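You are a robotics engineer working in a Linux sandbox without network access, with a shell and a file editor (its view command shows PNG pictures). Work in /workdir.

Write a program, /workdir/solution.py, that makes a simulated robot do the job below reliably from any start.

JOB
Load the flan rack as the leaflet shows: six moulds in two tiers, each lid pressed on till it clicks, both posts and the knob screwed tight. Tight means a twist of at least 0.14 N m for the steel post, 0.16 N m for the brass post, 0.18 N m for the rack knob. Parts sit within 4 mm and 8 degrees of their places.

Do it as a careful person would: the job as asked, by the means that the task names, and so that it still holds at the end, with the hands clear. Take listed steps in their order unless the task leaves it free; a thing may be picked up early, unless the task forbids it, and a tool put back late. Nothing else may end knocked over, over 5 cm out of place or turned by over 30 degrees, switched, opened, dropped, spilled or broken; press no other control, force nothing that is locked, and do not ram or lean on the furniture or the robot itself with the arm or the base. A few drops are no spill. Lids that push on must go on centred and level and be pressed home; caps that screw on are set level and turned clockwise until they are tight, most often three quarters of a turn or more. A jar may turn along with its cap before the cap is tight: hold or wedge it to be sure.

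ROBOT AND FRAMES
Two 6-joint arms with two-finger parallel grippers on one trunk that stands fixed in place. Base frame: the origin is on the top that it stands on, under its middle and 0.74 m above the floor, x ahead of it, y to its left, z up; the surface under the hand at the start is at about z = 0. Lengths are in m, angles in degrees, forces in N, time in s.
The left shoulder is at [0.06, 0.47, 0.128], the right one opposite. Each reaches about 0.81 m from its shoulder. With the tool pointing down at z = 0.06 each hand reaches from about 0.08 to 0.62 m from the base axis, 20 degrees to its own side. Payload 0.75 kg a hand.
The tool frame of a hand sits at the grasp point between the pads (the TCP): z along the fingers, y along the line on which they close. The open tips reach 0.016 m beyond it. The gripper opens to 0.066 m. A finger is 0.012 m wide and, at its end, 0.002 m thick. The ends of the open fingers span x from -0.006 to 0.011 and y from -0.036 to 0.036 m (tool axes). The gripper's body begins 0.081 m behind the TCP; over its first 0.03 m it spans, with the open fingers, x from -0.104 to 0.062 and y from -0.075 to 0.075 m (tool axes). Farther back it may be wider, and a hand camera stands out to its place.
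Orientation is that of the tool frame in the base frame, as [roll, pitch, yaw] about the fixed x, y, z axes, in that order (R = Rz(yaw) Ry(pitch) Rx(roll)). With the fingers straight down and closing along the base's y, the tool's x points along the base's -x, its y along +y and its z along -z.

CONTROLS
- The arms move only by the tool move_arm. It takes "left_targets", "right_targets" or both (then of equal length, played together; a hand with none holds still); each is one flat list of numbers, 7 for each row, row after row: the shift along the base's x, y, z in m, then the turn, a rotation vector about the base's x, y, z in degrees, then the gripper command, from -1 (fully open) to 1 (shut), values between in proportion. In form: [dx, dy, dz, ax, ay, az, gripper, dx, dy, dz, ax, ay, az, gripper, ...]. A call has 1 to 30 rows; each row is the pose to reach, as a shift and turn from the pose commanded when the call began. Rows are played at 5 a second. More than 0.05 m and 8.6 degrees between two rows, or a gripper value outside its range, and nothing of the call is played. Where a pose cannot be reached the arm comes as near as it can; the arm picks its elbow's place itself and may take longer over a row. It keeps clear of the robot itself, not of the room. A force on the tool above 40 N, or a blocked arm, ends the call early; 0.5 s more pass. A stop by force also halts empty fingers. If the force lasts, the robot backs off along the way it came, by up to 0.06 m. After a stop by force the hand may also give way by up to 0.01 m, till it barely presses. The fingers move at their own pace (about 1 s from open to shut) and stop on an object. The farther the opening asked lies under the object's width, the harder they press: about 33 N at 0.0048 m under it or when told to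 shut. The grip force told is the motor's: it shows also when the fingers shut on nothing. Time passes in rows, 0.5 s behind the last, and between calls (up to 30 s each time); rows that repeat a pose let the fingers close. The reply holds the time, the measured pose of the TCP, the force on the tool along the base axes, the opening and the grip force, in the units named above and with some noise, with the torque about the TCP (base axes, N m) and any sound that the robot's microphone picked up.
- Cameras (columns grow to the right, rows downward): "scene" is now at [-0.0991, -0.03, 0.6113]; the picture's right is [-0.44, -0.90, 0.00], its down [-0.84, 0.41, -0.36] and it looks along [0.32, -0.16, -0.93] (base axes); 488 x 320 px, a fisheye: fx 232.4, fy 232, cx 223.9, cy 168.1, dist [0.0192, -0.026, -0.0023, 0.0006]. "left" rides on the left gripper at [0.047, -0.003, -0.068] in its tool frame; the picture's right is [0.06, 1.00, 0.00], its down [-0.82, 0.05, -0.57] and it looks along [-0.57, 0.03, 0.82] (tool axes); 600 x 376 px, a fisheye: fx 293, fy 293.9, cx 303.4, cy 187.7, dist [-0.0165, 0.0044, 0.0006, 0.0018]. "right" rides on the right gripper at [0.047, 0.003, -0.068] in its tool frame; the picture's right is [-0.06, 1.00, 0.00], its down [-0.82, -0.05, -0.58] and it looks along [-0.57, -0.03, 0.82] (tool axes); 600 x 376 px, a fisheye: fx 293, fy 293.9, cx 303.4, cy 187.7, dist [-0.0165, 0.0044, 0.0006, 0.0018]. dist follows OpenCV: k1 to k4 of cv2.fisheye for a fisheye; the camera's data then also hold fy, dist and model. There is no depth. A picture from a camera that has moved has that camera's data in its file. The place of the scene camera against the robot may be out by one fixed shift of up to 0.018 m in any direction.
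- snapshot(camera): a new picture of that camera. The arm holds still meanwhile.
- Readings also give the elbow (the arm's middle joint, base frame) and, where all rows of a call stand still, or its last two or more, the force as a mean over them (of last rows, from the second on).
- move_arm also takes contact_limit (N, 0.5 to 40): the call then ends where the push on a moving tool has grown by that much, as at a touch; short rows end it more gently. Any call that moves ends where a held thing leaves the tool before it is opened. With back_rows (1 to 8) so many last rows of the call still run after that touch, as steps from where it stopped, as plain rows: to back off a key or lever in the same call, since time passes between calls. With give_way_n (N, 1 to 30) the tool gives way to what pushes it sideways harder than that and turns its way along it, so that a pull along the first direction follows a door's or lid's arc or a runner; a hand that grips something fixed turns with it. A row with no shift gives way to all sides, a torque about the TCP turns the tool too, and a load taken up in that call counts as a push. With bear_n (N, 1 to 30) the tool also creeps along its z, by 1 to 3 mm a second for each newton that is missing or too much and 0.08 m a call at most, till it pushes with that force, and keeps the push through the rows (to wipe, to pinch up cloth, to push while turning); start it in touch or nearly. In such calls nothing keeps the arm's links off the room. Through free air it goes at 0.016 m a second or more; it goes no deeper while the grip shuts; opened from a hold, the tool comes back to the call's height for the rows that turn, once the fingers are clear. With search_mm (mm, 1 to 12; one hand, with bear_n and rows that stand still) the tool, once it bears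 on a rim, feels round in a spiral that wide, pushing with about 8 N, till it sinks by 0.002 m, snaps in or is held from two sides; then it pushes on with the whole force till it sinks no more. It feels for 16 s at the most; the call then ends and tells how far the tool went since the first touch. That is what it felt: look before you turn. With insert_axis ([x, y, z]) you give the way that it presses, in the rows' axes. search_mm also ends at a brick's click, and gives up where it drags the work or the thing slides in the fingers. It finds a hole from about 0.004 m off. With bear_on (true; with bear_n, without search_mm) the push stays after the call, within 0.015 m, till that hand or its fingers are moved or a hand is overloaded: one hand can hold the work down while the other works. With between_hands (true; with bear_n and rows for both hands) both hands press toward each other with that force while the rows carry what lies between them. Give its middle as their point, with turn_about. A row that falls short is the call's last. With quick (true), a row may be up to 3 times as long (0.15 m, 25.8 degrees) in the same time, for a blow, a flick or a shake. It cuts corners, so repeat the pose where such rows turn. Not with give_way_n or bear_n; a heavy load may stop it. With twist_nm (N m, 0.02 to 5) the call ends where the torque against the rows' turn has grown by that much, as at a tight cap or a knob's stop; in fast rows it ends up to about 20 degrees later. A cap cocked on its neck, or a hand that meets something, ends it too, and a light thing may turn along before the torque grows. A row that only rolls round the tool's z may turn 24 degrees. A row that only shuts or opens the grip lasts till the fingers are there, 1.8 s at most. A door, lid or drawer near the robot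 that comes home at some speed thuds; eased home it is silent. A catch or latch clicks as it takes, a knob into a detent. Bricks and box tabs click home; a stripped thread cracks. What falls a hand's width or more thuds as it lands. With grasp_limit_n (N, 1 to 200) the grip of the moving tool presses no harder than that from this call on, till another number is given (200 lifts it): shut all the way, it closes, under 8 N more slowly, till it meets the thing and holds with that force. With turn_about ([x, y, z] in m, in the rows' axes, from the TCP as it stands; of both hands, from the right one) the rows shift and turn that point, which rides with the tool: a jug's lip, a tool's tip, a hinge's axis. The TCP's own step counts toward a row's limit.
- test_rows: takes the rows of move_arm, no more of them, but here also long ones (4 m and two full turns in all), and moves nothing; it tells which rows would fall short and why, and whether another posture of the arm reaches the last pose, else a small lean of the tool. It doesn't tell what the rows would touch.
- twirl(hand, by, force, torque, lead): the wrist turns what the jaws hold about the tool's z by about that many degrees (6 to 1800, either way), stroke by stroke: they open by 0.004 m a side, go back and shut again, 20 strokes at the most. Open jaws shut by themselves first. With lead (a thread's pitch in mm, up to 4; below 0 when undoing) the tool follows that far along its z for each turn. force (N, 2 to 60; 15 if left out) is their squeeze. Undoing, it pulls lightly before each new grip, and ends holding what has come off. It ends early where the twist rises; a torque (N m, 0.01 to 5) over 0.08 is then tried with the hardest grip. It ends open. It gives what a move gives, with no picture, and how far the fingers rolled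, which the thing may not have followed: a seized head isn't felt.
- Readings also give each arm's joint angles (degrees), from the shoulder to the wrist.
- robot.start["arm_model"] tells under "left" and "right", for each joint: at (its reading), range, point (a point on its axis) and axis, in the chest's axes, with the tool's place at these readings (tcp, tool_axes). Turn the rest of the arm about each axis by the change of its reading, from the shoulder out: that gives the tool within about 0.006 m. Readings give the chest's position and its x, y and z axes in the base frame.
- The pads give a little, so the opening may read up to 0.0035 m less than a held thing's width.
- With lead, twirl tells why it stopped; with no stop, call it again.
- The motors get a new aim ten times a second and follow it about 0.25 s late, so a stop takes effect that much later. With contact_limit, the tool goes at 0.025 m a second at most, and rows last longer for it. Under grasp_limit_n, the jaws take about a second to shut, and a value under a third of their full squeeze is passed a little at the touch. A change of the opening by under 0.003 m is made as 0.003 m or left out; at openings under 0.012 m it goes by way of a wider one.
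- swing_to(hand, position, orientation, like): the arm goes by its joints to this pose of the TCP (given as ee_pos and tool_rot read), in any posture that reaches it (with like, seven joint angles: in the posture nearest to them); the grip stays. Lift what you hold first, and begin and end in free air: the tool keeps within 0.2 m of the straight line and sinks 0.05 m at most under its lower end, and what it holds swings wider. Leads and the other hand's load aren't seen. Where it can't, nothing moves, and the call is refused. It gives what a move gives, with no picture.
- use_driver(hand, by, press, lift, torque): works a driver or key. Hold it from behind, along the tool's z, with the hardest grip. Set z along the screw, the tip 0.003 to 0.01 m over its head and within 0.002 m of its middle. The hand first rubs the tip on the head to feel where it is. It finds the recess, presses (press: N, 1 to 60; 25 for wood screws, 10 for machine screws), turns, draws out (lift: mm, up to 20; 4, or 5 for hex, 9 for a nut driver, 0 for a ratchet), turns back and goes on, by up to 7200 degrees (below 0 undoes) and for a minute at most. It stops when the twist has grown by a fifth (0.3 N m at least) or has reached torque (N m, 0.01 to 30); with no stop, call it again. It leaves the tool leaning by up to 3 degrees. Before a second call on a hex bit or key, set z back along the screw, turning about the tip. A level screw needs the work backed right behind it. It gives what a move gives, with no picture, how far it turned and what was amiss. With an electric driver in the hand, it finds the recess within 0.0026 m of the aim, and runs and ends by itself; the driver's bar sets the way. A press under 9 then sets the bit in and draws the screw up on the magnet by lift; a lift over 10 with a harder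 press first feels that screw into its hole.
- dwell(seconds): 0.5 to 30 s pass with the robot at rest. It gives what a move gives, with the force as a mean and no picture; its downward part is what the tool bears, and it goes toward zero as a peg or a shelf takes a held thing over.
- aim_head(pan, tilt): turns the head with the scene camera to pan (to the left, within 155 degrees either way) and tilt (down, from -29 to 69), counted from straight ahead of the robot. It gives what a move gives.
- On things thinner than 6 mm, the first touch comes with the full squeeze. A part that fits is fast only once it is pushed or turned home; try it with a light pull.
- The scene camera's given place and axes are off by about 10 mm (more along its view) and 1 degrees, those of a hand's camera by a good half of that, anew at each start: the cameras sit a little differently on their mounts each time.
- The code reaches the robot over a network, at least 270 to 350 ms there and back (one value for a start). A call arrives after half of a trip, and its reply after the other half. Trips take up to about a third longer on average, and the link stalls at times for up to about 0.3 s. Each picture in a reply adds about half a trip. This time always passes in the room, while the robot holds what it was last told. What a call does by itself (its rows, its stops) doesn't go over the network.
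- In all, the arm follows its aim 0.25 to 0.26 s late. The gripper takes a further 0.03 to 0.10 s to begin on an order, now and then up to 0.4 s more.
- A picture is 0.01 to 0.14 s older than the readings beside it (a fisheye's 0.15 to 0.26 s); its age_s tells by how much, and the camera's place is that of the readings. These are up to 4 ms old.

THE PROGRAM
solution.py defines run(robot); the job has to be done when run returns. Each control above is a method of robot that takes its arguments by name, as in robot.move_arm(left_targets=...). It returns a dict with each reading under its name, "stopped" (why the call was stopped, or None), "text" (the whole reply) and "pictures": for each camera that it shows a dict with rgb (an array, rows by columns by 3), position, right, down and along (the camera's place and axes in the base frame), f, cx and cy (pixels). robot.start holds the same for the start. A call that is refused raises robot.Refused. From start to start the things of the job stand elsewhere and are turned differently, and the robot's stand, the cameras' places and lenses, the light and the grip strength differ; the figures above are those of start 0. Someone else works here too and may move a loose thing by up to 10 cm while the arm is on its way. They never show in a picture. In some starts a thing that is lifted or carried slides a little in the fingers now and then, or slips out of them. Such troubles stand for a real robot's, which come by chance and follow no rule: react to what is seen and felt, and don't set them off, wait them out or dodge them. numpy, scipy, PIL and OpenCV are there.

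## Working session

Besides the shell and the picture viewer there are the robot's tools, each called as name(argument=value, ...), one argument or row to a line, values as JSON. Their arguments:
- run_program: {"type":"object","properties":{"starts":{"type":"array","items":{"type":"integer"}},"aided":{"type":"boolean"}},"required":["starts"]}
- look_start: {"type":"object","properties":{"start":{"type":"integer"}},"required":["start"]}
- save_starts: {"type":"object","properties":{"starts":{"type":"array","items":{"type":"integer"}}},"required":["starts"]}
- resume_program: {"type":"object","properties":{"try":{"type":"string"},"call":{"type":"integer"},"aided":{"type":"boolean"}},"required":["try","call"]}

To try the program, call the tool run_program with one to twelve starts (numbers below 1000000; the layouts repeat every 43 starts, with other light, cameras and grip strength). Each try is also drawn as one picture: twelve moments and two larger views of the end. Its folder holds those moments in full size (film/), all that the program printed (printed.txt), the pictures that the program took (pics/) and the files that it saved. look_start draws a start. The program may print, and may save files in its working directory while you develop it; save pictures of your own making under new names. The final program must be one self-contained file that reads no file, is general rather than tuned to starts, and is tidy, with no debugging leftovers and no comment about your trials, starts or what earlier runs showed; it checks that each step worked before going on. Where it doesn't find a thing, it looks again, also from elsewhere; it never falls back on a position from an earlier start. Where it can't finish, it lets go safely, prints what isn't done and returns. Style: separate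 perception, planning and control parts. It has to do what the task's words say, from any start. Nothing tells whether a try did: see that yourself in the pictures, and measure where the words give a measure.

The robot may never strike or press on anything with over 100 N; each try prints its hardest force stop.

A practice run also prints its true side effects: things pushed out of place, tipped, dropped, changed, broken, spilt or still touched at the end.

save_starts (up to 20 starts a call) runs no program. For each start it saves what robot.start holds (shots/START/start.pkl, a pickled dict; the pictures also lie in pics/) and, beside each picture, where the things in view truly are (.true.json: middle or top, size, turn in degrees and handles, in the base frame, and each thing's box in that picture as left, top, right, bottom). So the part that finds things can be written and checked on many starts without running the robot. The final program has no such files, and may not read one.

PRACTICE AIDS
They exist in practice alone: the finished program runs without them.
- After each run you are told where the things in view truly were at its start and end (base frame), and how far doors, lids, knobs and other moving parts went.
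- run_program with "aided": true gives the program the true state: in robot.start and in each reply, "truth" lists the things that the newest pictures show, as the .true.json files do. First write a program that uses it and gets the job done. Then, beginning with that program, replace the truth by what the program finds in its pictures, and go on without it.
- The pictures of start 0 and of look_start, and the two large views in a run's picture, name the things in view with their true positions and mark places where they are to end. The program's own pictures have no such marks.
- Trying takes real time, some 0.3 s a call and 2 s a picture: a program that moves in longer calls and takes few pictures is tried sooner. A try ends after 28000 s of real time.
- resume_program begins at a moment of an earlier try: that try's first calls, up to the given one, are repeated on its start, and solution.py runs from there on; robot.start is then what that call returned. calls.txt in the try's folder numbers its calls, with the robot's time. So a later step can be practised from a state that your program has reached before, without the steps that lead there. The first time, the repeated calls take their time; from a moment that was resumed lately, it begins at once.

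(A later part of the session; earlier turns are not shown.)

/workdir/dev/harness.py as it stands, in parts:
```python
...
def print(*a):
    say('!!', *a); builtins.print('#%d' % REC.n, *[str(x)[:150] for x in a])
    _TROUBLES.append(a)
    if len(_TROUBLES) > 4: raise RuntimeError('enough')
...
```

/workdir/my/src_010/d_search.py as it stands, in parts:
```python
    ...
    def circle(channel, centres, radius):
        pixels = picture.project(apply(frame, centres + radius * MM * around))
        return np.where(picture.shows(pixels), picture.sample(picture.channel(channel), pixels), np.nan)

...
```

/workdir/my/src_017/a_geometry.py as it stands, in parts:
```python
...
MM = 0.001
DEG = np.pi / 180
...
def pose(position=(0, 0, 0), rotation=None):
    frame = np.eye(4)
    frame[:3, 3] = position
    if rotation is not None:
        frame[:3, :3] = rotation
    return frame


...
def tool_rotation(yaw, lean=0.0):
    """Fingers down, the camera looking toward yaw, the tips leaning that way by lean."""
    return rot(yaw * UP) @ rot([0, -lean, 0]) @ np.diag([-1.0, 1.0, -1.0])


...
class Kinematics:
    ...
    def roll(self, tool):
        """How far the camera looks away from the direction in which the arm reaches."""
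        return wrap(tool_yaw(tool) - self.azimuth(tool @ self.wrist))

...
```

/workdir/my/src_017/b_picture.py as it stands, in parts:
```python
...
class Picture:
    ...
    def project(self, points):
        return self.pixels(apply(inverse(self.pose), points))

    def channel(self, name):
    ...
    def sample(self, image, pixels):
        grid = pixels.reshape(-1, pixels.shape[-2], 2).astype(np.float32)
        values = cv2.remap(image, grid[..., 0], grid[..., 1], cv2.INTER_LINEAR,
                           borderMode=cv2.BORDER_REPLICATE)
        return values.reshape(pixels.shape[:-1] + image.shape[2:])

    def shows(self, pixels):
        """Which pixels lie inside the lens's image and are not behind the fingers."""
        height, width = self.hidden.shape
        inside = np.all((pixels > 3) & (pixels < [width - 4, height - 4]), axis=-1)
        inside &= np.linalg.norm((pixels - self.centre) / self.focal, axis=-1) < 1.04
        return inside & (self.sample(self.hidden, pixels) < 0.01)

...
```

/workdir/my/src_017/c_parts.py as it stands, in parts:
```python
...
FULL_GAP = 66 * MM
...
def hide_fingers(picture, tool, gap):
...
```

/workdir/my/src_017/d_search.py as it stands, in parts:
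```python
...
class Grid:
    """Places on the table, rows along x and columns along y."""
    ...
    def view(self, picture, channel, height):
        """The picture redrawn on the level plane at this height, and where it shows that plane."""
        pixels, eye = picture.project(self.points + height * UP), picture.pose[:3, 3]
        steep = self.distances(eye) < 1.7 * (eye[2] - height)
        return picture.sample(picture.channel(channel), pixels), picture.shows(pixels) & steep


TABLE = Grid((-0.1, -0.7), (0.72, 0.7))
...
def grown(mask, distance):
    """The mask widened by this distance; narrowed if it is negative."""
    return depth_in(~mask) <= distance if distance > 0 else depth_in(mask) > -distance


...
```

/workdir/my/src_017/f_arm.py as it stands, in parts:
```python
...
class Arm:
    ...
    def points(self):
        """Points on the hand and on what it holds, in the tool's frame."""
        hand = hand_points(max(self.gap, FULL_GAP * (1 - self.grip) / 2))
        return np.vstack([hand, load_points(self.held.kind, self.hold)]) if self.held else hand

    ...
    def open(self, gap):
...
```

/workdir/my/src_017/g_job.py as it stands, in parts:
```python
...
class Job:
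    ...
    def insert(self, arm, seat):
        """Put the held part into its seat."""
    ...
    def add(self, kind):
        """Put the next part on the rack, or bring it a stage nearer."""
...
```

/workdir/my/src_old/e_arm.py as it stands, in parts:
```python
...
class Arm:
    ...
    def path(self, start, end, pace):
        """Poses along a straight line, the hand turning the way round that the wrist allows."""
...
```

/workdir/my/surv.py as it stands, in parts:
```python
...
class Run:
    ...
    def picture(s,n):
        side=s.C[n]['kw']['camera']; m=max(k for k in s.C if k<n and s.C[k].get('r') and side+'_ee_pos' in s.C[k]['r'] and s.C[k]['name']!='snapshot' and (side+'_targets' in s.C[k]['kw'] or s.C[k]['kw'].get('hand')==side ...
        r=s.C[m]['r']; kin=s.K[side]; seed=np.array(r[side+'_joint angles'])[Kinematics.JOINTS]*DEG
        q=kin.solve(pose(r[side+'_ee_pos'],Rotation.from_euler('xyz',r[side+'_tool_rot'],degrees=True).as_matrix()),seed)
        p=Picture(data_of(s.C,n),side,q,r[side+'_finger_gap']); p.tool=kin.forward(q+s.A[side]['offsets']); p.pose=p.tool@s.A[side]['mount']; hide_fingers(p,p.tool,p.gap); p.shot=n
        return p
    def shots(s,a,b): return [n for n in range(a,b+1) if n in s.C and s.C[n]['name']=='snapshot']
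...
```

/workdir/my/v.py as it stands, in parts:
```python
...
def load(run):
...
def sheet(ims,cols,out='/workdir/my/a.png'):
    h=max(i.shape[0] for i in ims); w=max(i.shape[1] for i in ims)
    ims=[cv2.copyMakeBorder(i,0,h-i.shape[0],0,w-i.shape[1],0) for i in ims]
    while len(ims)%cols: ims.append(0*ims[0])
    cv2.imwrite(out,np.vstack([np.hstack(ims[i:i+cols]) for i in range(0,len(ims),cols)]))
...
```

```bash
cd /workdir && sed -n 290,540p src/g_job.py; cat dev/harness.py
```

```text
    def line_up(self, arm, seat):
        """Bring the held part over its seat and take a last look; gives the tool's pose that seats it."""
        kind = arm.held.kind
        self.hover(arm, self.rack.base.pose @ seat @ inverse(arm.hold), kind.entry)
        picture = arm.look()
        if not self.see_hold(arm, picture):
            raise Trouble('the %s does not sit right in the hand' % kind.name)
        if not kind.period:
            base = self.see_rack(picture, Thing(kind, arm.tool @ arm.hold).solids())
            if kind is not LID:
                self.rack.move_to(base)
            elif flat_distance(base[:3, 3], self.rack.base.position) > 5 * MM:
                raise Trouble('the rack has moved')
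        return self.rack.base.pose @ seat @ inverse(arm.hold)

    def on_stud(self, arm, seat):
        """Whether a picture, too, shows the part in the fingers down on its stud."""
        kind, picture = arm.held.kind, arm.look()
        if not self.see_hold(arm, picture):
            return False
        self.rack.move_to(self.see_rack(picture, Thing(kind, arm.tool @ arm.hold).solids()))
        off = (inverse(self.rack.base.pose @ seat) @ arm.tool @ arm.hold)[:3, 3]
        return np.hypot(*off[:2]) < 3 * MM and off[2] < kind.entry - 1.2 * MM

    def insert(self, arm, seat):
        """Put the held part into its seat."""
        thing, kind = arm.held, arm.held.kind
        for reach in (1.4 * MM, 2.2 * MM, 3 * MM):
            tool = self.line_up(arm, seat)
            if self.enter(arm, kind, tool, reach):
                self.sink(arm, kind, tool)
                if not kind.twist or self.on_stud(arm, seat):
                    thing.pose = self.rack.base.pose @ seat
                    return
                arm.move(raised(arm.tool, kind.entry), 5 * MM)
        raise Trouble('the %s does not find its way in' % kind.name)

    def press_home(self, arm):
        """Let go of the lid, so that it lies level, and press beside its knob till it clicks."""
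        arm.open(LID.width + 6 * MM)
        for force in (14, 20, 26, 32):
            if not arm.clicked():
                arm.press(force)
        if not arm.clicked():
            raise Trouble('the lid does not click')

    def sits_right(self, arm, thing, seat):
        """Look at a part that has been put in its seat, note where it is, and tell whether that will do."""
        kind = thing.kind
        arm.aim_fingers(FULL_GAP)
        self.travel(arm, viewpoint(arm.kin, thing, arm.tool, self.obstacles()))
        picture = arm.look()
        if not kind.period:
            self.rack.move_to(self.see_rack(picture))
        place = self.rack.base.pose @ seat
        fit = sight(picture, kind, place, self.others(thing), (0.4 if kind is MOULD else 3) * DEG)
        if fit.support < SURE:
            raise Trouble('the %s does not show in its place' % kind.name)
        off = inverse(place) @ fit.pose
        thing.pose = upright(fit.pose[:3, 3], yaw_of(fit.pose))
        return (np.hypot(*off[:2, 3]) < (6 if kind.period else 3) * MM and abs(off[2, 3]) < 4 * MM
                and tilt_of(off) < 5 * DEG and abs(yaw_of(off)) < 2.5 * DEG)

    def reseat(self, move, seat):
        """Take a part that sits askew, lift it a little and set it down in its place."""
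        arm, thing, kind = move.arm, move.thing, move.thing.kind
        lift = (4 if kind.period else 11) * MM
        arm.aim_fingers(kind.opening)
        self.travel(arm, raised(thing.pose @ move.grasp, kind.clear))
        self.grasp(arm, thing, move.grasp)
        arm.move(raised(arm.tool, lift), 5 * MM)
        tool = self.rack.base.pose @ seat @ inverse(arm.hold)
        if kind.period:
            arm.move(raised(tool, lift), 5 * MM)
        elif not self.enter(arm, kind, tool, 2 * MM):
            arm.held = thing
            raise Trouble('the %s does not find its way in' % kind.name)
        self.sink(arm, kind, tool)
        self.release(arm, thing)

    def inspect(self, move, seat):
        """Make sure that the part sits in its seat, setting it right if need be."""
        thing = move.thing
        for _ in range(2):
            if self.sits_right(move.arm, thing, seat):
                break
            self.reseat(move, seat)
        else:
            if not self.sits_right(move.arm, thing, seat):
                raise Trouble('the %s does not sit in its place' % thing.kind.name)
        place = self.rack.base.pose @ seat
        thing.pose = turned(place, yaw_of(inverse(place) @ thing.pose))

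    def add(self, kind):
        """Put the next part on the rack, or bring it a stage nearer."""
        seat = self.rack.seat(kind)
        move, spot = self.choose(kind, self.rack.base.pose @ seat)
        arm, thing = move.arm, move.thing
        if spot is not None:
            if thing.staged and not self.rack.bears(thing):
                raise Trouble('the %s cannot be brought on from where it was put' % kind.name)
            thing.staged = not self.rack.bears(thing)
            self.take(move, spot, False)
            return self.lay_down(arm)
        self.preview(move, seat)
        seat = self.rack.seat(kind) if kind is LID else seat
        move = self.take(move, self.rack.base.pose @ seat, True)
        seat = turned(seat, move.turn)
        self.insert(arm, seat)
        if kind.twist:
            self.start_thread(arm, thing)
            self.slack = arm
        elif kind is LID:
            self.press_home(arm)
            self.release(arm, thing)
            try:
                self.inspect(move, seat)
            except Trouble as trouble:
                self.doubts.append('a lid has clicked, but %s' % trouble)
                self.clear_hands()
                thing.pose = self.rack.base.pose @ seat
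        else:
            self.release(arm, thing)
            self.inspect(move, seat)
        self.loose.remove(thing)
        self.rack.parts.append(thing)

    # ---------------------------------------------------------------- screwing
    def start_thread(self, arm, thing):
        """Turn the part about its own axis, however it sits in the fingers, so that its thread takes."""
        start, arm.held = inverse(thing.pose) @ arm.tool, None
        turns = np.arange(6 * DEG, min(arm.roll_left(1), 150 * DEG), 6 * DEG)
        arm.follow([turned(thing.pose, -turn) @ start for turn in turns], touching=True)

    def over_thread(self, arm, thing, height):
        """Bring the open fingers upright round the part that is being screwed on."""
        kind = thing.kind
        if arm.grips(kind):
            arm.open(kind.width + THREAD_PLAY)
            yaw = tool_yaw(arm.tool)
        else:
            yaw = arm.kin.azimuth(thing.position)
            arm.aim_fingers(kind.width + THREAD_PLAY)
            self.travel(arm, raised(upright(thing.position) @ grasp_of(kind, yaw, 0), height + kind.clear))
            self.see_thread(arm, thing, height)
        arm.move(raised(upright(thing.position) @ grasp_of(kind, yaw, 0), height), 5 * MM)

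    def see_thread(self, arm, thing, height):
        """Look at the part that is being screwed on; gives its height over its seat."""
        fit = sight(arm.look(), thing.kind, raised(thing.pose, height), tilt=DEG)
        if fit.support < SURE:
            raise Trouble('the %s does not show on its stud' % thing.kind.name)
        shift = (apply(fit.pose, thing.kind.tips * UP) - thing.position) * [1, 1, 0]
        self.rack.move_to(pose(shift) @ self.rack.base.pose)
        return fit.pose[2, 3] - thing.position[2]

    def regrip(self, arm, thing, height, squeeze):
        """Roll the open fingers back and take the part on the wrist's axis; gives its height over its seat."""
        for share in (1 / 3, 1 / 2, 1):
            arm.roll(-share * arm.roll_left(-1))
            arm.idle_twists.append(-arm.twist)
        height = self.see_thread(arm, thing, height)
        arm.centre(raised(upright(thing.position) @ grasp_of(thing.kind, tool_yaw(arm.tool), 0), height))
        arm.shut(squeeze)
        if not arm.grips(thing.kind):
            raise Trouble('the fingers have not got the %s' % thing.kind.name)
        return height

    def tighten(self):
        """Screw the last part down, stroke by stroke, till it bears its twist."""
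        arm, thing = self.slack, self.rack.parts[-1]
        kind, height, squeeze = thing.kind, thing.kind.rest, thing.kind.squeeze
        self.over_thread(arm, thing, height)
        for _ in range(12):
            height = self.regrip(arm, thing, height, squeeze)
            twist = arm.wind(max(part.twist for part in LEAFLET) + TWIST_MARGIN, (60 if height > 2 * MM else 20) * DEG)
            if twist > kind.twist + TWIST_MARGIN:
                self.release(arm, thing)
                self.slack = None
                return
            arm.open(kind.width + THREAD_PLAY)
            if twist > 0:
                squeeze *= 1.25
        raise Trouble('the %s does not come tight' % kind.name)

    # ---------------------------------------------------------------- the whole
    def clear_hands(self):
        """Put down what is held and bring the hands up."""
        for arm in self.arms:
            if arm.held and arm.grips(arm.held.kind):
                self.rise(arm)
                self.lay_down(arm)
            if arm.grip > 0.99:
                arm.open(min(arm.gap + 14 * MM, FULL_GAP))
            self.rise(arm)

    def rise(self, arm):
        if not arm.aim_known:
            arm.relax()
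        lift = lift_needed(arm.tool[None], arm.points(), self.obstacles(), 15 * MM)[0]
        if lift > 0:
            arm.move(raised(arm.tool, lift), 10 * MM)

    def undone(self):
        placed = len(self.rack.parts) - 1 if self.rack else 0
        tighten = ['tighten the ' + self.rack.parts[-1].kind.name] if self.slack else []
        return tighten + ['put on a ' + kind.name for kind in LEAFLET[placed:]]

    def step(self):
        if self.rack is None:
            self.prepare()
        elif self.slack:
            self.tighten()
        else:
            self.add(LEAFLET[len(self.rack.parts) - 1])

    def work(self):
        """Go step by step. After any trouble, clear the hands and look over the table before trying again."""
        failures, in_order = 0, True
        for arm in self.arms:
            arm.relax()
        while self.undone() and failures < ATTEMPTS:
            before = len(self.undone())
            try:
                if not in_order:
                    self.clear_hands()
                    if self.rack:
                        self.survey()
                self.step()
                failures, in_order = failures if len(self.undone()) == before else 0, True
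            except Trouble as trouble:
                print('Trouble: %s.' % trouble)
                failures, in_order = failures + 1, False
        try:
            self.clear_hands()
            for arm in self.arms:
                self.park(arm)
        except Trouble as trouble:
            print('Trouble: %s.' % trouble)


def run(robot):
    job = Job(robot)
    job.work()
    for doubt in job.doubts:
        print('Not sure: %s.' % doubt)
    print('Not done: %s.' % ', '.join(job.undone()) if job.undone() else 'The rack is loaded.')


# ---- dev harness ----
import pickle, traceback, os, time, re, builtins
LOGF = TRACE = None
def _load(run):
    out = []
    with open('/workdir/runs/%s/log.pkl' % run, 'rb') as f:
        while True:
            try: x = pickle.load(f)
            except Exception: break
            out.append(x)
    files = sorted((f for f in os.listdir('/workdir/runs/%s/pics' % run) if f.endswith('.png') and not f.startswith('000')), key=lambda f: int(f.split('_')[0]))
    shots = [p for x in out if x['kind'] == 'call' for p in ((x.get('r') or {}).get('pictures') or {}).values() if 'path' not in p]
    for p, f in zip(shots[::-1], files[::-1]): p['path'] = '/workdir/runs/%s/pics/%s' % (run, f)
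    return out
def _unpack(r):
    if not r.get('pictures'): return r
    return dict(r, pictures={k: p if 'rgb' in p else dict(p, rgb=cv2.imread(p['path'])[..., ::-1]) for k, p in r['pictures'].items()})
def note(kind, **kw):
    if kind == 'call' and kw.get('r') and kw['r'].get('pictures'):
        kw['r'] = dict(kw['r'], pictures={k: {a: b for a, b in p.items() if a != 'rgb'} for k, p in kw['r']['pictures'].items()})
    if LOGF: pickle.dump(dict(kind=kind, **kw), LOGF); LOGF.flush()
def say(*a):
    if TRACE:
        builtins.print('#%d' % REC.n, *['%.2f' % x if isinstance(x, (float, np.floating)) else x for x in a], file=TRACE, flush=True)
def print(*a):
    say('!!', *a); builtins.print('#%d' % REC.n, *[str(x)[:150] for x in a])
    _TROUBLES.append(a)
    if len(_TROUBLES) > 4: raise RuntimeError('enough')
_TROUBLES = []
_PLAIN = re.compile(r"^(t|(left|right)_[a-z_ ]+|chest \w+|head pan, tilt|(left|right) joints allow.*?):")
class Recorder:
    def __init__(s, robot, past=(), start=None):
        s.robot, s.past, s.n, s.truth, s.t = robot, list(past), 0, [], 0
        s.start = start or robot.start
        s.Refused = getattr(robot, 'Refused', Exception)
        note('start', r=s.start, n=0)
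    def __getattr__(s, name):
        def call(**kw):
            s.n += 1
            if s.past:
                l = s.past.pop(0)
                assert l['name'] == name, ('replay differs', s.n, l['name'], name)
                if l.get('refused'):
                    note('call', name=name, kw=kw, refused=l['refused'], n=s.n); raise s.Refused(l['refused'])
                r = _unpack(l['r'])
            else:
                try: r = getattr(s.robot, name)(**kw)
                except s.Refused as e:
                    note('call', name=name, kw=kw, refused=str(e), n=s.n); say('   REFUSED', name, str(e)[:300]); raise
            ex = [l for l in r['text'].split('\n') if l.strip() and not _PLAIN.match(l)] if name != 'snapshot' else []
            if ex: say('     >', name, ' | '.join(ex)[:400])
            note('call', name=name, kw=kw, r=r, n=s.n); s.last = r; s.t = r.get('t', s.t)
            if r.get('truth'): s.truth = r['truth']
            return r
        return call
_fit_edges, _LASTFIT = fit_edges, [None]
def fit_edges(picture, model, guess, sigma, reaches, covered=None):
    f = _fit_edges(picture, model, guess, sigma, reaches, covered); _LASTFIT[0] = (model, covered, f); return f
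def _traced(name, guess_of):
    inner = globals()[name]
    def outer(picture, *a, **kw):
        f = inner(picture, *a, **kw); model, covered, _ = _LASTFIT[0]
        P = np.vstack([apply(f.pose, e.points) for e in model(apply(inverse(f.pose), picture.pose[:3, 3]))])
        if covered: P = P[~covered(P)]
        label, guess = guess_of(*a, **kw); d = step_between(guess, f.pose)
        note('fit', n=REC.n, name=name + ' ' + label, fit=tuple(f), guess=guess, cam=picture.pose.copy(), shot=getattr(picture, 'shot', None), pixels=picture.project(P).astype(np.float32), hand=(picture.camera, picture.joints, picture.gap), tool=getattr(picture, 'tool', None), blockers=[x for x in list(a) + list(kw.values()) if isinstance(x, list)], parts=[(t.kind.name, t.pose.copy()) for t in JOB[0].rack.parts])
        say('    ', name, label, 'shot', getattr(picture, 'shot', None), 'sup', f.support, f.matches, 'd', d[:3] / MM, d[3:] / DEG)
        return f
    globals()[name] = outer
_traced('sight', lambda kind, guess, *a, **k: (kind.name, guess))
_traced('sight_held', lambda kind, tool, hold: (kind.name, tool @ hold))
_traced('sight_rack', lambda rack, *a, **k: ('rack', rack.base.pose))
def _after(cls, name, fn, before=None):
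    inner = getattr(cls, name)
    def outer(self, *a, **kw):
        if before: before(self, *a, **kw)
        r = inner(self, *a, **kw)
        if fn: fn(self, r, *a, **kw)
        return r
    setattr(cls, name, outer)
_TRUE = {'mould': 'flan mould', 'lid': 'mould lid', 'shelf': 'rack shelf', 'cover': 'rack cover', 'steel post': 'steel post', 'base': 'flan rack base'}
def _true(thing):
    T = [t for t in REC.truth if t['name'] == _TRUE.get(thing.kind.name)]
    return min(T, key=lambda t: np.linalg.norm(np.r_[t['centre'][:2], t['foot_top_z'][0]] - thing.position), default=None)
def _true_text(job, thing):
    t, b = _true(thing), _true(job.rack.base)
    if not t: return ''
    s = 'true %s z %.1f tilt %s yaw %s' % (np.array(t['centre'][:2]) / MM, t['foot_top_z'][0] / MM, t['tilt'], t['yaw'])
    if b and job.rack.bears(thing):
        d = np.array(t['centre'][:2]) - b['centre'][:2]
        s += ' r %.1f ang %.1f dyaw %.1f base %s %s' % (np.hypot(*d) / MM, wrap(np.arctan2(d[1], d[0]) - (b['yaw'] + 30) * DEG, 120 * DEG) / DEG, wrap((t['yaw'] - b['yaw']) * DEG, thing.kind.period or 7) / DEG, np.array(b['centre'][:2]) / MM, b['yaw'])
    return s
def _move_text(m): return '%s %s at %s lean %.0f yaw %.0f cost %.0f' % (m.arm.side, m.thing.kind.name, m.thing.position / MM, tilt_of(-m.grasp) / DEG, tool_yaw(m.thing.pose @ m.grasp) / DEG, m.cost)
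JOB = []
_after(Job, 'work', None, JOB.append)
_after(Arm, 'look', lambda s, p: (setattr(p, 'shot', REC.n), setattr(p, 'tool', s.tool)))
def _settled(s, r, target, point=TIP, way=UP, **k):
    d = apply(s.tool, point) - apply(target, point)
    say('     settle n', REC.n - s.__dict__.pop('_n0'), (d - way * d[2])[:2] / MM, 'z', d[2] / MM, 'tilt', step_between(target, s.tool)[3:5] / DEG, 'elbow %.0f' % (s.q[2] / DEG))
    s._dip = (target, way)
def _dipped(s, r, point, rise, short):
    target, way = s._dip; d = apply(s.tool, point) - apply(target, point)
    say('     dip', rise / MM, (d - way * d[2])[:2] / MM, 'z', d[2] / MM, 'n', REC.n - s.__dict__.pop('_n1'), 'bias', s.bias[1] / DEG)
_after(Arm, 'settle', _settled, lambda s, *a, **k: setattr(s, '_n0', REC.n))
_after(Arm, 'dip', _dipped, lambda s, *a, **k: setattr(s, '_n1', REC.n))
_after(Arm, 'shut', lambda s, r, *a: say('     shut gap', s.gap / MM, 'N', s.squeeze))
_after(Arm, 'roll', lambda s, r, angle: say('       roll %.0f twist' % (angle / DEG), s.twist, 'F', np.array(REC.last[s.side + '_contact_force'])))
_after(Arm, 'press', lambda s, r, force: say('     press', force, 'moved', rot(-s.kin.azimuth(s.tool[:3, 3]) * UP) @ (apply(s.tool, TIP) - s.__dict__.pop('_p0')) / MM, 'lean %.0f' % (tilt_of(-s.tool) / DEG), _rel(s, LID)), lambda s, force: setattr(s, '_p0', apply(s.tool, TIP)))
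class _P(pickle.Pickler):
    def persistent_id(s, o): return ('kind', o.name) if isinstance(o, Kind) else ('robot', 0) if isinstance(o, Recorder) else None
class _U(pickle.Unpickler):
    def persistent_load(s, i): return REC if i[0] == 'robot' else next(k for k in list(STOCK) + [BASE] if k.name == i[1])
def _plain(job):
    things = job.loose + (job.rack.parts if job.rack else [])
    return dict(things=[t.__dict__ for t in things], nloose=len(job.loose), level=job.rack.level, ground=job.ground.__dict__, slack=job.slack and job.slack.side,
                rest={k: v for k, v in job.__dict__.items() if k not in ('arms', 'rack', 'ground', 'slack', 'loose')},
                arms=[{k: v for k, v in a.__dict__.items() if k not in ('kin', 'held', 'robot')} for a in job.arms])
def _restore(job, d):
    things = [Thing(t['kind'], t['pose']) for t in d['things']]
    for t, x in zip(things, d['things']): t.__dict__.update(x)
    job.loose, parts = things[:d['nloose']], things[d['nloose']:]
    job.rack = Rack(parts[0]); job.rack.parts, job.rack.level = parts, d['level']
    job.ground = Ground.__new__(Ground); job.ground.__dict__.update(d['ground']); job.__dict__.update(d['rest'])
    for a, x in zip(job.arms, d['arms']): a.__dict__.update(x)
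    job.slack = next((a for a in job.arms if a.side == d['slack']), None)
def _step(s):
    say('=== t %.0f cpu %.0f' % (REC.t, time.process_time()), s.undone()[0], len(s.undone()))
    if s.rack:
        import gzip
        with gzip.open('state_%d.pkl' % REC.n, 'wb') as f: _P(f).dump(_plain(s))
_after(Job, 'step', None, _step)
_after(Job, 'preview', lambda s, r, move, seat: say('  preview seat shift', step_between(seat, s.rack.seat(move.thing.kind))[:3] / MM))
_after(Job, 'sink', lambda s, r, arm, kind, tool: say('  lowered', step_between(tool, arm.tool)[:3] / MM, arm.sounds, _rel(arm, kind)))
_after(Job, 'on_stud', lambda s, r, arm, seat: say('  on stud', r, (inverse(s.rack.base.pose @ seat) @ arm.tool @ arm.hold)[:3, 3] / MM, _true_text(s, Thing(arm.held.kind, arm.tool @ arm.hold))))
_after(Job, 'press_home', lambda s, r, arm: say('  pressed', _rel(arm, LID)))
_after(Arm, 'wind', lambda s, r, *a: say('   wound', r, 'idle', np.mean(s.idle_twists)))
def _rel(arm, kind):
    if kind is not LID: return str()
    p = apply(arm.tool, TIP); near = lambda name: min([t for t in REC.truth if t['name'] == name], key=lambda t: np.hypot(*(np.array(t['centre']) - p)[:2]) + abs(t['foot_top_z'][1] - p[2]), default=None)
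    a, b = near('mould lid'), near('flan mould')
    return 'lid-mould %s z %.0f tilt %s/%s' % ((np.array(a['centre']) - b['centre'])[:2] / MM, (a['foot_top_z'][0] - b['foot_top_z'][0]) / MM, a['tilt'], b['tilt']) if a and b else str()
_after(Job, 'choose', lambda s, r, kind, target: say('  choose', _move_text(r[0]), 'spot', None if r[1] is None else r[1][:2, 3] / MM, 'seat', target[:3, 3] / MM))
_after(Job, 'take', lambda s, r, *a: say('  took', _move_text(r), _true_text(s, r.thing)))
_after(Job, 'inspect', lambda s, r, move, seat: say('  placed', _true_text(s, move.thing)))
_after(Job, 'regrip', lambda s, r, arm, thing, h, sq: say('   regrip h', r / MM, 'N', sq, _true_text(s, thing), '| plate', _true_text(s, [p for p in s.rack.parts if p.kind.period][-1])))
_after(Job, 'note_stock', lambda s, r, p: (say('  stock', '; '.join('%s %s' % (t.kind.name, (t.position / MM).round()) for t in s.loose), 'base', s.rack.base.position / MM, yaw_of(s.rack.base.pose) / DEG, 'offsets', *[a.offsets / DEG for a in s.arms]), note('stock', n=REC.n, ground=s.ground.__dict__, loose=[(t.kind.name, t.pose) for t in s.loose])))
np.set_printoptions(precision=1, suppress=True, linewidth=200, sign=' ')
_job = run
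def run(robot):
    global REC, LOGF, TRACE
    cv2.setNumThreads(1)
    LOGF, TRACE = open('log.pkl', 'wb'), open('trace.txt', 'w')
    start = None
    if RESUME:
        start = pickle.load(open('/workdir/runs/%s/log.pkl' % RESUME[0], 'rb'))['r']
    REC = Recorder(robot, (), start)
    if RESUME:
        import gzip
        REC.n = RESUME[1]; init = Job.__init__
        def resumed(job, robot):
            init(job, robot); _restore(job, _U(gzip.open('/workdir/runs/%s/state_%d.pkl' % RESUME)).load())
        Job.__init__ = resumed
    try: _job(REC)
    except Exception: say(traceback.format_exc()); builtins.print(traceback.format_exc()[-600:])
    finally:
        say('end t %.0f cpu %.0f' % (REC.t, time.process_time())); LOGF.close(); TRACE.close()
```

```bash
cd /workdir && ls runs | tail -12; cat my/surv.py; cat my/stock2.py; ls my; ls shots | head -50
```

```text
013_start3
014_start16
014_start3
015_start16
015_start3
016_start3
017_start1
017_start2
017_start3
017_start4
017_start6
017_start8
"""Rebuild the pictures of a survey that ended at call n."""
import sys; sys.path.insert(0,'/workdir/my')
from v import load,data_of,sheet
from core import *
import gzip,pickle
np.set_printoptions(precision=1,suppress=True,linewidth=200,sign=' ')
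KINDS={k.name:k for k in list(STOCK)+[BASE]}
class U(pickle.Unpickler):
    def persistent_load(s,i): return None if i[0]=='robot' else KINDS[i[1]]
    def find_class(s,m,n):
        import core
        return getattr(core,n) if hasattr(core,n) and not m.startswith('numpy') else super().find_class(m,n)
def state(run,n): return U(gzip.open('/workdir/runs/%s/state_%d.pkl'%(run,n))).load()
class Run:
    def __init__(s,run,n):
        s.L,s.C=load(run); st=s.L[0]['r']; s.S=state(run,n)
        s.K={k:Kinematics(st['arm_model'][k],np.array(st['chest position'])) for k in('left','right')}
        s.A={a['side']:a for a in s.S['arms']}
        s.things=[Thing(t['kind'],t['pose']) for t in s.S['things']]; s.loose,s.parts=s.things[:s.S['nloose']],s.things[s.S['nloose']:]
    def picture(s,n):
        side=s.C[n]['kw']['camera']; m=max(k for k in s.C if k<n and s.C[k].get('r') and side+'_ee_pos' in s.C[k]['r'] and s.C[k]['name']!='snapshot' and (side+'_targets' in s.C[k]['kw'] or s.C[k]['kw'].get('hand')==side))
        r=s.C[m]['r']; kin=s.K[side]; seed=np.array(r[side+'_joint angles'])[Kinematics.JOINTS]*DEG
        q=kin.solve(pose(r[side+'_ee_pos'],Rotation.from_euler('xyz',r[side+'_tool_rot'],degrees=True).as_matrix()),seed)
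        p=Picture(data_of(s.C,n),side,q,r[side+'_finger_gap']); p.tool=kin.forward(q+s.A[side]['offsets']); p.pose=p.tool@s.A[side]['mount']; hide_fingers(p,p.tool,p.gap); p.shot=n
        return p
    def shots(s,a,b): return [n for n in range(a,b+1) if n in s.C and s.C[n]['name']=='snapshot']
    def survey(s,n,count=14): return [s.picture(k) for k in s.shots(1,n)[-count:]]
    def truth(s,n):
        T={}
        for k in range(1,n+1):
            ts=(s.C.get(k,{}).get('r') or {}).get('truth',[])
            for name in {t['name'] for t in ts}: T[name]=[t for t in ts if t['name']==name]
        return T
import sys,time,pickle; sys.path.insert(0,'/workdir/my')
from core import *
np.set_printoptions(precision=1,suppress=True,linewidth=200)
D=pickle.load(open('/workdir/my/survey.pkl','rb')); old=pickle.load(open('/workdir/my/stock.pkl','rb'))
for s in D:
    P=[]
    for i,(d,tool,mount,gap) in enumerate(D[s]['pics']):
        if i%12<7:
            p=Picture(d); p.camera=i//12; p.pose=tool@mount; hide_fingers(p,tool,gap); P.append(p)
    t0=time.time(); pl=find_plates(P); t1=time.time(); base=Thing(BASE,D[s]['base'])
    b=best_sighting(P,base.position,partial(sight_plate,kind=BASE,near=base.position))
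    G,found=take_stock(P,[base])
    print(s,'%.1fs %.1fs'%(t1-t0,time.time()-t1),len(found),'base off %.0f'%(flat_distance(pl[0],base.position)/MM),'%.2f yaw %.1f'%(b.support,wrap(yaw_of(b.pose)-yaw_of(base.pose),BASE.period)/DEG),[round(wrap(yaw_of(t.pose)-yaw_of(o[1]),t.kind.period)/DEG,1) for t,o in zip(found,old[s][2]) if t.kind.period])
a.png
aims.py
b.png
b1.py
b2.py
b3.py
b4.py
b5.py
b6.py
b7.py
b8.py
b9.py
basefit.py
bench.py
build.sh
cal.py
cog.py
core.py
core_old.py
dims.py
dims2.py
draw.py
dry.py
elb.py
err.py
errfit.py
ev.py
fine.py
fing.py
fits.py
fr.py
j.py
knobdims.py
knobside.py
kp.py
lids.py
mk.sh
mont.png
mont.py
mounts.pkl
mounts.py
mv.py
poses.pkl
postdims.py
postdims2.py
pr.py
presses.py
rel.py
s0.png
s1.png
sc.py
show.py
src_010
src_011
src_013
src_017
src_old
stiff.py
stock.pkl
stock.py
stock2.py
sub.py
surv.py
survey.pkl
sv.py
t.sh
t1.py
t2.py
t3.py
t4.py
t5.py
t6.py
t7.py
t8.py
tr.py
tw.py
v.py
yaws.py
z.py
0
1
10
11
12
13
14
15
16
17
18
19
2
3
4
5
6
7
8
9
```

```bash
cd /workdir && cat runs/017_start8/printed.txt; ls runs/017_start8 | head -50; grep -n "stock\|===\|!!" runs/017_start8/trace.txt | cut -c1-420 | head -60; cat my/v.py
```

```text
#655 Trouble: no mould is in view.
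#684 Trouble: no mould is in view.
#714 Trouble: no mould is in view.
#744 Trouble: no mould is in view.
#774 Trouble: no mould is in view.
ing of the above exception, another exception occurred:

Traceback (most recent call last):
  File "solution.py", line 2119, in run
    try: _job(REC)
         ~~~~^^^^^
  File "solution.py", line 1950, in run
    job.work()
    ~~~~~~~~^^
  File "solution.py", line 2033, in outer
    r = inner(self, *a, **kw)
  File "solution.py", line 1938, in work
    print('Trouble: %s.' % trouble)
    ~~~~~^^^^^^^^^^^^^^^^^^^^^^^^^^
  File "solution.py", line 1984, in print
    if len(_TROUBLES) > 4: raise RuntimeError('enough')
                           ^^^^^^^^^^^^^^^^^^^^^^^^^^^^
RuntimeError: enough

calls.txt
film
film.png
log.pkl
pics
printed.txt
solution.py
state_112.pkl
state_187.pkl
state_215.pkl
state_246.pkl
state_270.pkl
state_287.pkl
state_312.pkl
state_393.pkl
state_440.pkl
state_463.pkl
state_53.pkl
state_575.pkl
state_594.pkl
state_622.pkl
state_655.pkl
state_684.pkl
state_714.pkl
state_744.pkl
state_774.pkl
state_83.pkl
trace.txt
1:#2 === t 2 cpu 1 put on a mould 17
2:#53   stock cover [ 404. -430.    6.]; shelf [ 418.  278.    6.]; mould [ 472.   92.    6.]; mould [ 386.   94.    6.]; mould [ 258.  266.    6.]; mould [ 294.   80.    6.]; mould [ 166.  162.    0.]; lid [ 468. -248.    6.]; lid [ 384. -246.    6.]; lid [ 296. -244.    6.]; lid [ 230. -396.    6.]; lid [ 230. -486.    6.]; lid [ 124. -274.    0.]; brass post [ 308. -314.    6.]; knob [ 412. -306.    6.]; steel pos
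3:#53 === t 115 cpu 20 put on a mould 17
21:#83 === t 181 cpu 21 put on a mould 16
40:#112 === t 232 cpu 22 put on a mould 15
84:#187 === t 354 cpu 25 put on a lid 14
105:#215 === t 411 cpu 27 put on a lid 13
128:#246 === t 470 cpu 30 put on a lid 12
150:#270 === t 518 cpu 32 put on a steel post 11
159:#287 === t 554 cpu 34 put on a steel post 11
177:#312 === t 604 cpu 36 tighten the steel post 11
245:#393 === t 728 cpu 37 put on a shelf 10
268:#440 === t 826 cpu 44 put on a brass post 9
286:#463 === t 877 cpu 46 tighten the brass post 9
388:#575 === t 1028 cpu 47 put on a mould 8
397:#594 === t 1069 cpu 49 put on a mould 8
416:#622 === t 1122 cpu 51 put on a mould 7
441:#655 === t 1183 cpu 53 put on a mould 6
442:#655 !! Trouble: no mould is in view.
446:#684   stock cover [ 404. -428.    6.]; lid [ 468. -246.    6.]; lid [ 298. -244.    6.]; lid [ 228. -486.    6.]; knob [ 412. -306.    6.] base [287.8 -86.8  -0.2] -34.94 offsets [ 1.5  0.5 -0.7 -1.3 -2.3  0.6] [ 0.4  0.1  0.2 -3.1  0.9 -5. ]
447:#684 === t 1237 cpu 59 put on a mould 6
448:#684 !! Trouble: no mould is in view.
453:#714   stock cover [ 404. -430.    6.]; lid [ 468. -248.    6.]; lid [ 230. -486.    6.]; lid [ 298. -246.    6.]; knob [ 412. -306.    6.] base [287.5 -87.1  -0.6] -34.90 offsets [ 1.5  0.5 -0.7 -1.3 -2.3  0.6] [ 0.4  0.1  0.2 -3.1  0.9 -5. ]
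454:#714 === t 1298 cpu 66 put on a mould 6
455:#714 !! Trouble: no mould is in view.
460:#744   stock cover [ 404. -428.    6.]; lid [ 468. -246.    6.]; lid [ 298. -244.    6.]; lid [ 230. -486.    6.]; knob [ 412. -306.    6.] base [286.9 -87.   -0.4] -34.92 offsets [ 1.5  0.5 -0.7 -1.3 -2.3  0.6] [ 0.4  0.1  0.2 -3.1  0.9 -5. ]
461:#744 === t 1360 cpu 73 put on a mould 6
462:#744 !! Trouble: no mould is in view.
466:#774   stock cover [ 404. -430.    6.]; lid [ 468. -246.    6.]; lid [ 298. -246.    6.]; lid [ 228. -486.    6.]; knob [ 412. -306.    6.] base [285.9 -86.5  -0.2] -34.88 offsets [ 1.5  0.5 -0.7 -1.3 -2.3  0.6] [ 0.4  0.1  0.2 -3.1  0.9 -5. ]
467:#774 === t 1423 cpu 77 put on a mould 6
468:#774 !! Trouble: no mould is in view.
"""v.py RUN shots [cols zoom [x0,y0,x1,y1]] : pictures (turned upright) with the fitted edges."""
import os,sys,pickle,cv2,numpy as np
sys.path.insert(0,'/workdir/my')
def load(run):
    out=[]
    with open('/workdir/runs/%s/log.pkl'%run,'rb') as f:
        while True:
            try: x=pickle.load(f)
            except Exception: break
            out.append(x)
    files = sorted((f for f in os.listdir('/workdir/runs/%s/pics' % run) if f.endswith('.png') and not f.startswith('000')), key=lambda f: int(f.split('_')[0]))
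    shots = [p for x in out if x['kind'] == 'call' for p in ((x.get('r') or {}).get('pictures') or {}).values() if 'path' not in p]
    for p, f in zip(shots[::-1], files[::-1]): p['path'] = '/workdir/runs/%s/pics/%s' % (run, f)
    return out,{l['n']:l for l in out if l['kind']=='call'}
def data_of(C,n):
    p=list(C[n]['r']['pictures'].values())[0]
    return dict(p,rgb=cv2.imread(p['path'])[...,::-1])
def sheet(ims,cols,out='/workdir/my/a.png'):
    h=max(i.shape[0] for i in ims); w=max(i.shape[1] for i in ims)
    ims=[cv2.copyMakeBorder(i,0,h-i.shape[0],0,w-i.shape[1],0) for i in ims]
    while len(ims)%cols: ims.append(0*ims[0])
    cv2.imwrite(out,np.vstack([np.hstack(ims[i:i+cols]) for i in range(0,len(ims),cols)]))
def draw(rgb,sets,label,zoom,box=None):
    x0,y0,x1,y1=box or (0,0,rgb.shape[1],rgb.shape[0])
    im=cv2.resize(np.ascontiguousarray(rgb[y0:y1,x0:x1,::-1]).astype(np.float32),None,fx=zoom,fy=zoom,interpolation=cv2.INTER_CUBIC).clip(0,255)
    im=(255*(im/255)**.8).astype(np.uint8)
    for px,col in zip(sets,[(255,255,0),(255,0,255),(0,255,0),(0,255,255)]*9):
        for u in (px-[x0,y0]+.5)*zoom-.5: cv2.circle(im,tuple(u.round().astype(int).clip(-9999,9999).tolist()),1,col,-1)
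    im=np.ascontiguousarray(im[::-1,::-1]); cv2.putText(im,label,(4,16),0,.55,(0,255,255),2); return im
if __name__=='__main__':
    a=sys.argv; ims=[]; zoom=float(a[4]) if len(a)>4 else 1.1; box=tuple(map(int,a[5].split(','))) if len(a)>5 else None; logs={}
    for item in a[2].split(','):
        run,n=(a[1]+item.split(':')[0],item.split(':')[1]) if ':' in item else (a[1],item)
        bare=n.endswith('b'); n=int(n.rstrip('b'))
        if run not in logs: logs[run]=load(run)
        L,C=logs[run]; F=[] if bare else [l for l in L if l['kind']=='fit' and l['shot']==n]
        ims.append(draw(data_of(C,n)['rgb'],[l['pixels'] for l in F],item+' '+' '.join('%.2f'%l['fit'][1] for l in F),zoom,box))
    sheet(ims,int(a[3]) if len(a)>3 else 3)
```

```bash
cd /workdir && cat > my/glare.py <<'E'
import sys; sys.path.insert(0,'/workdir/my')
from surv import *
R=Run('017_start8',53)
place=np.array([0.072,0.225,0.041])
ims=[]
for n in R.shots(1,774):
    if R.C[n]['kw']['camera']!='left': continue
    if not (n<20 or 655<n<744): continue
    p=R.picture(n); u=p.project(place[None])[0]
    if not p.shows(u[None,None])[0,0] and not (0<u[0]<600 and 0<u[1]<376): continue
    im=cv2.getRectSubPix(p.rgb[...,::-1].copy(),(110,110),tuple(map(float,u)))
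    im=cv2.resize(im,None,fx=2,fy=2).clip(0,255).astype(np.uint8)
    eye=p.pose[:3,3]-place
    cv2.putText(im,'%d %.0f'%(n,np.degrees(np.arctan2(np.hypot(*eye[:2]),eye[2]))),(4,16),0,.55,(0,255,255),2)
    print(n,u,p.pose[:3,3]/MM,p.sample(p.rgb,u[None,None])[0,0],p.sample(p.channel('yellow'),u[None,None])[0,0].round(2))
    ims.append(im)
sheet(ims,5)
E
python my/glare.py
```

```text
5 [ 224.2   48. ] [  79.6  302.7  329.4] [ 251.5  253.3  227.5] 0.17
657 [ 221.1   64. ] [  99.   295.2  331.2] [ 236.2  239.1  229.9] 0.07
687 [ 199.3   36.1] [  67.8  330.5  330.1] [ 255.   254.7  205. ] 0.33
699 [ 372.7   26.2] [ 123.4  169.3  329.2] [ 226.1  192.2   95.2] 0.83
717 [ 206.6   64.2] [  77.   308.   328.1] [ 254.9  255.   234.5] 0.13
```

View /workdir/my/a.png

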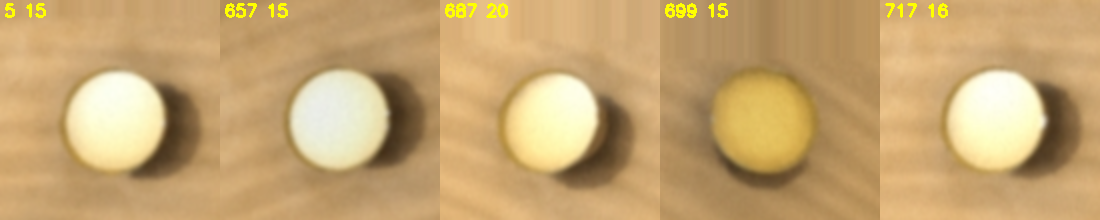

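```bash
cd /workdir && for r in runs/01[0-7]_*; do grep -h " sight mould" $r/trace.txt 2>/dev/null | awk -v r=${r#runs/} '{print $7, r, $5}'; done | sort -n | awk 'NR<=14{print} END{print NR}'; for r in runs/01[0-7]_*; do grep -h " sight_held mould" $r/trace.txt 2>/dev/null | awk -v r=${r#runs/} '{print $7, r, $5}'; done | sort -n | awk 'NR<=8{print} END{print NR}'; for k in lid shelf cover steel brass knob; do echo $k; for r in runs/01[1-7]_*; do grep -h " sight $k\| sight_held $k" $r/trace.txt 2>/dev/null | sed 's/ post//' | awk -v r=${r#runs/} '{print $7, r, $5, $2}'; done | sort -n | awk 'NR<=4{print} END{print NR}'; done; echo rack; for r in runs/01[1-7]_*; do grep -h " sight_rack" $r/trace.txt 2>/dev/null | awk -v r=${r#runs/} '{print $7, r, $5}'; done | sort -n | awk 'NR<=8{print} END{print NR}'
```

```text
0.00 013_start3 89
0.00 017_start1 133
0.37 010_start3 99
0.43 017_start2 137
0.45 010_start0 124
0.45 010_start3 124
0.46 013_start16 793
0.47 010_start0 92
0.49 010_start0 636
0.49 010_start7 81
0.50 010_start0 679
0.50 010_start5 94
0.50 013_start16 936
0.52 010_start0 703
303
0.51 010_start3 70
0.52 017_start2 712
0.53 010_start5 107
0.54 010_start3 108
0.54 017_start1 664
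0.54 017_start4 655
0.55 011_start16 102
0.55 013_start16 807
112
lid
0.45 013_start3 194 sight
0.45 017_start3 175 sight
0.46 013_start16 163 sight
0.47 011_start16 171 sight
255
shelf
0.54 013_start16 417 sight_held
0.56 013_start16 375 sight_held
0.57 011_start12 430 sight_held
0.57 013_start16 471 sight_held
64
cover
0.14 017_start1 867 sight
0.14 017_start4 902 sight
0.15 017_start4 970 sight
0.17 017_start4 936 sight
41
steel
0.14 011_start16 437 sight
0.15 011_start16 357 sight
0.15 011_start16 397 sight
0.16 011_start16 317 sight
145
brass
0.13 011_start3 502 sight
0.14 011_start3 662 sight
0.14 011_start3 702 sight
0.15 011_start3 542 sight
108
knob
0.00 011_start12 1011 sight
0.00 011_start12 1051 sight
0.00 011_start12 1091 sight
0.00 011_start12 1131 sight
89
rack
0.18 011_start3 572
0.18 011_start3 692
0.20 011_start3 564
0.23 011_start3 684
0.28 011_start3 564
0.28 011_start3 614
0.28 011_start3 614
0.28 013_start3 1137
682
```

```bash
cd /workdir && python my/v.py "" 017_start2:137b,013_start16:793b,010_start0:92b,010_start7:81b,010_start5:94b,017_start2:712b 3 0.9
```

```text
(no output)
```

View /workdir/my/a.png

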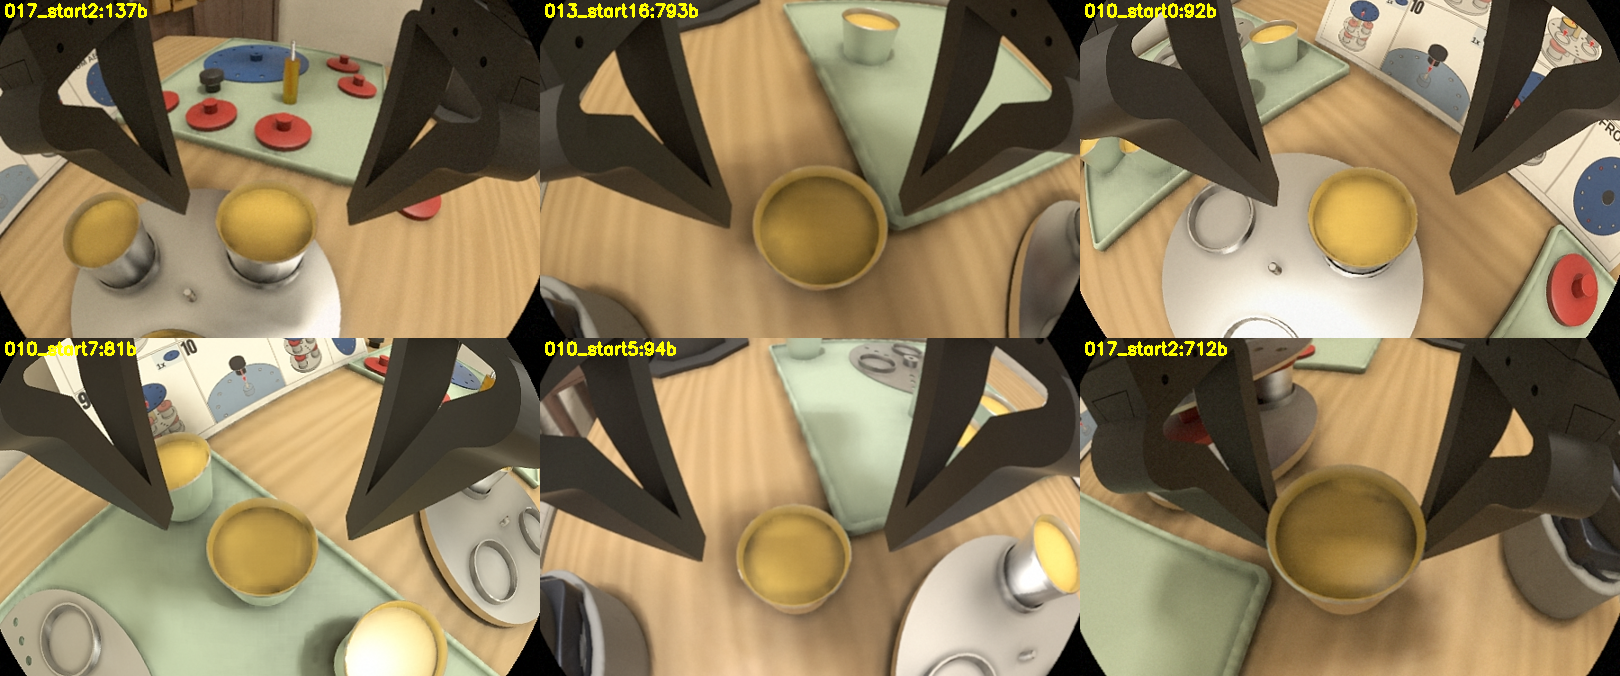

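```bash
cd /workdir && cat > my/cover.py <<'E'
import sys,json,glob; sys.path.insert(0,'/workdir/my')
from surv import *
R=Run('017_start8',53)
def coverage(poses_of,variant):
    cnt=np.zeros(TABLE.shape)
    for side in('left','right'):
        n=[k for k in R.shots(1,53) if R.C[k]['kw']['camera']==side][0]
        p=R.picture(n)
        for tool in poses_of(R.K[side],variant):
            p.pose=tool@R.A[side]['mount']; hide_fingers(p,tool,FULL_GAP)
            cnt+=grown(TABLE.view(p,'yellow',0.04)[1],-30*MM)
    return cnt
pts=[]
for s in range(20):
    seen=set()
    for f in glob.glob('shots/%d/pics/*.true.json'%s):
        d=json.load(open(f)); d=d if isinstance(d,list) else d.get('things',d)
        for t in d:
            if any(w in t['name'] for w in('mould','post','knob','shelf','cover','base')):
                c=t.get('centre') or t.get('middle') or t.get('top'); seen.add((round(c[0],3),round(c[1],3)))
    pts+=list(seen)
pts=np.array(pts); print(len(pts),pts.min(0),pts.max(0))
def show(fn):
    ims=[]
    for v in range(3):
        c=coverage(fn,v); im=cv2.applyColorMap((np.minimum(c,6)*42).astype(np.uint8),cv2.COLORMAP_VIRIDIS)
        idx=((pts-TABLE.points[0,0,:2])/Grid.STEP).round().astype(int)
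        for i,j in idx: cv2.circle(im,(j,i),2,(0,0,255),-1)
        print(v,np.bincount(c[idx[:,0],idx[:,1]].astype(int)))
        ims.append(im[::-1,::-1])
    return ims
def new(kin,variant):
    side = np.sign(kin.shoulder[1])
    shift, yaw = [((0, 0), 0), ((0.02, -0.03), -20), ((-0.01, 0.03), 20)][variant % 3]
    return [pose([x + shift[0], side * (y + shift[1]), 0.25], tool_rotation(side * (yaw+turn) * DEG, lean * DEG))
            for x, y, turn, lean in ((0.11, 0.31, 0,-12), (0.21, 0.33, 0,0), (0.33, 0.33,0, 0), (0.42, 0.32,0, 8),
                               (0.37, 0.14, 0,12), (0.27, 0.13,0, 0), (0.17, 0.15,0, -8),(0.16,0.2,-140,-12),(0.17,0.4,-100,-8))]
sheet([x for p in zip(show(overview_poses),show(new)) for x in p],2)
for side in R.K:
    for v in range(3): print([int(R.K[side].roll(t)/DEG) for t in new(R.K[side],v)])
E
python my/cover.py
```

```text
320 [ 0.1 -0.5] [ 0.5  0.4]
0 [   0   17   43   68  112   54    9   17]
1 [ 13  13  76  40  51  84   9  30   3   1]
2 [   2   16   41  137   94   29    1]
0 [   0    4   22   34  123   69   35   29    4]
1 [ 13   4  27  54  49  40  84  29  19   1]
2 [   1    0   12   31  152   96   27    1]
[60, 43, 27, 24, 50, 58, 66, -62, -57]
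[41, 25, 10, 5, 29, 38, 46, -84, -73]
[75, 58, 42, 41, 70, 77, 85, -44, -47]
[-60, -42, -27, -24, -50, -58, -66, 62, 57]
[-41, -24, -10, -5, -29, -38, -46, 84, 73]
[-75, -58, -42, -41, -70, -77, -85, 44, 47]
```

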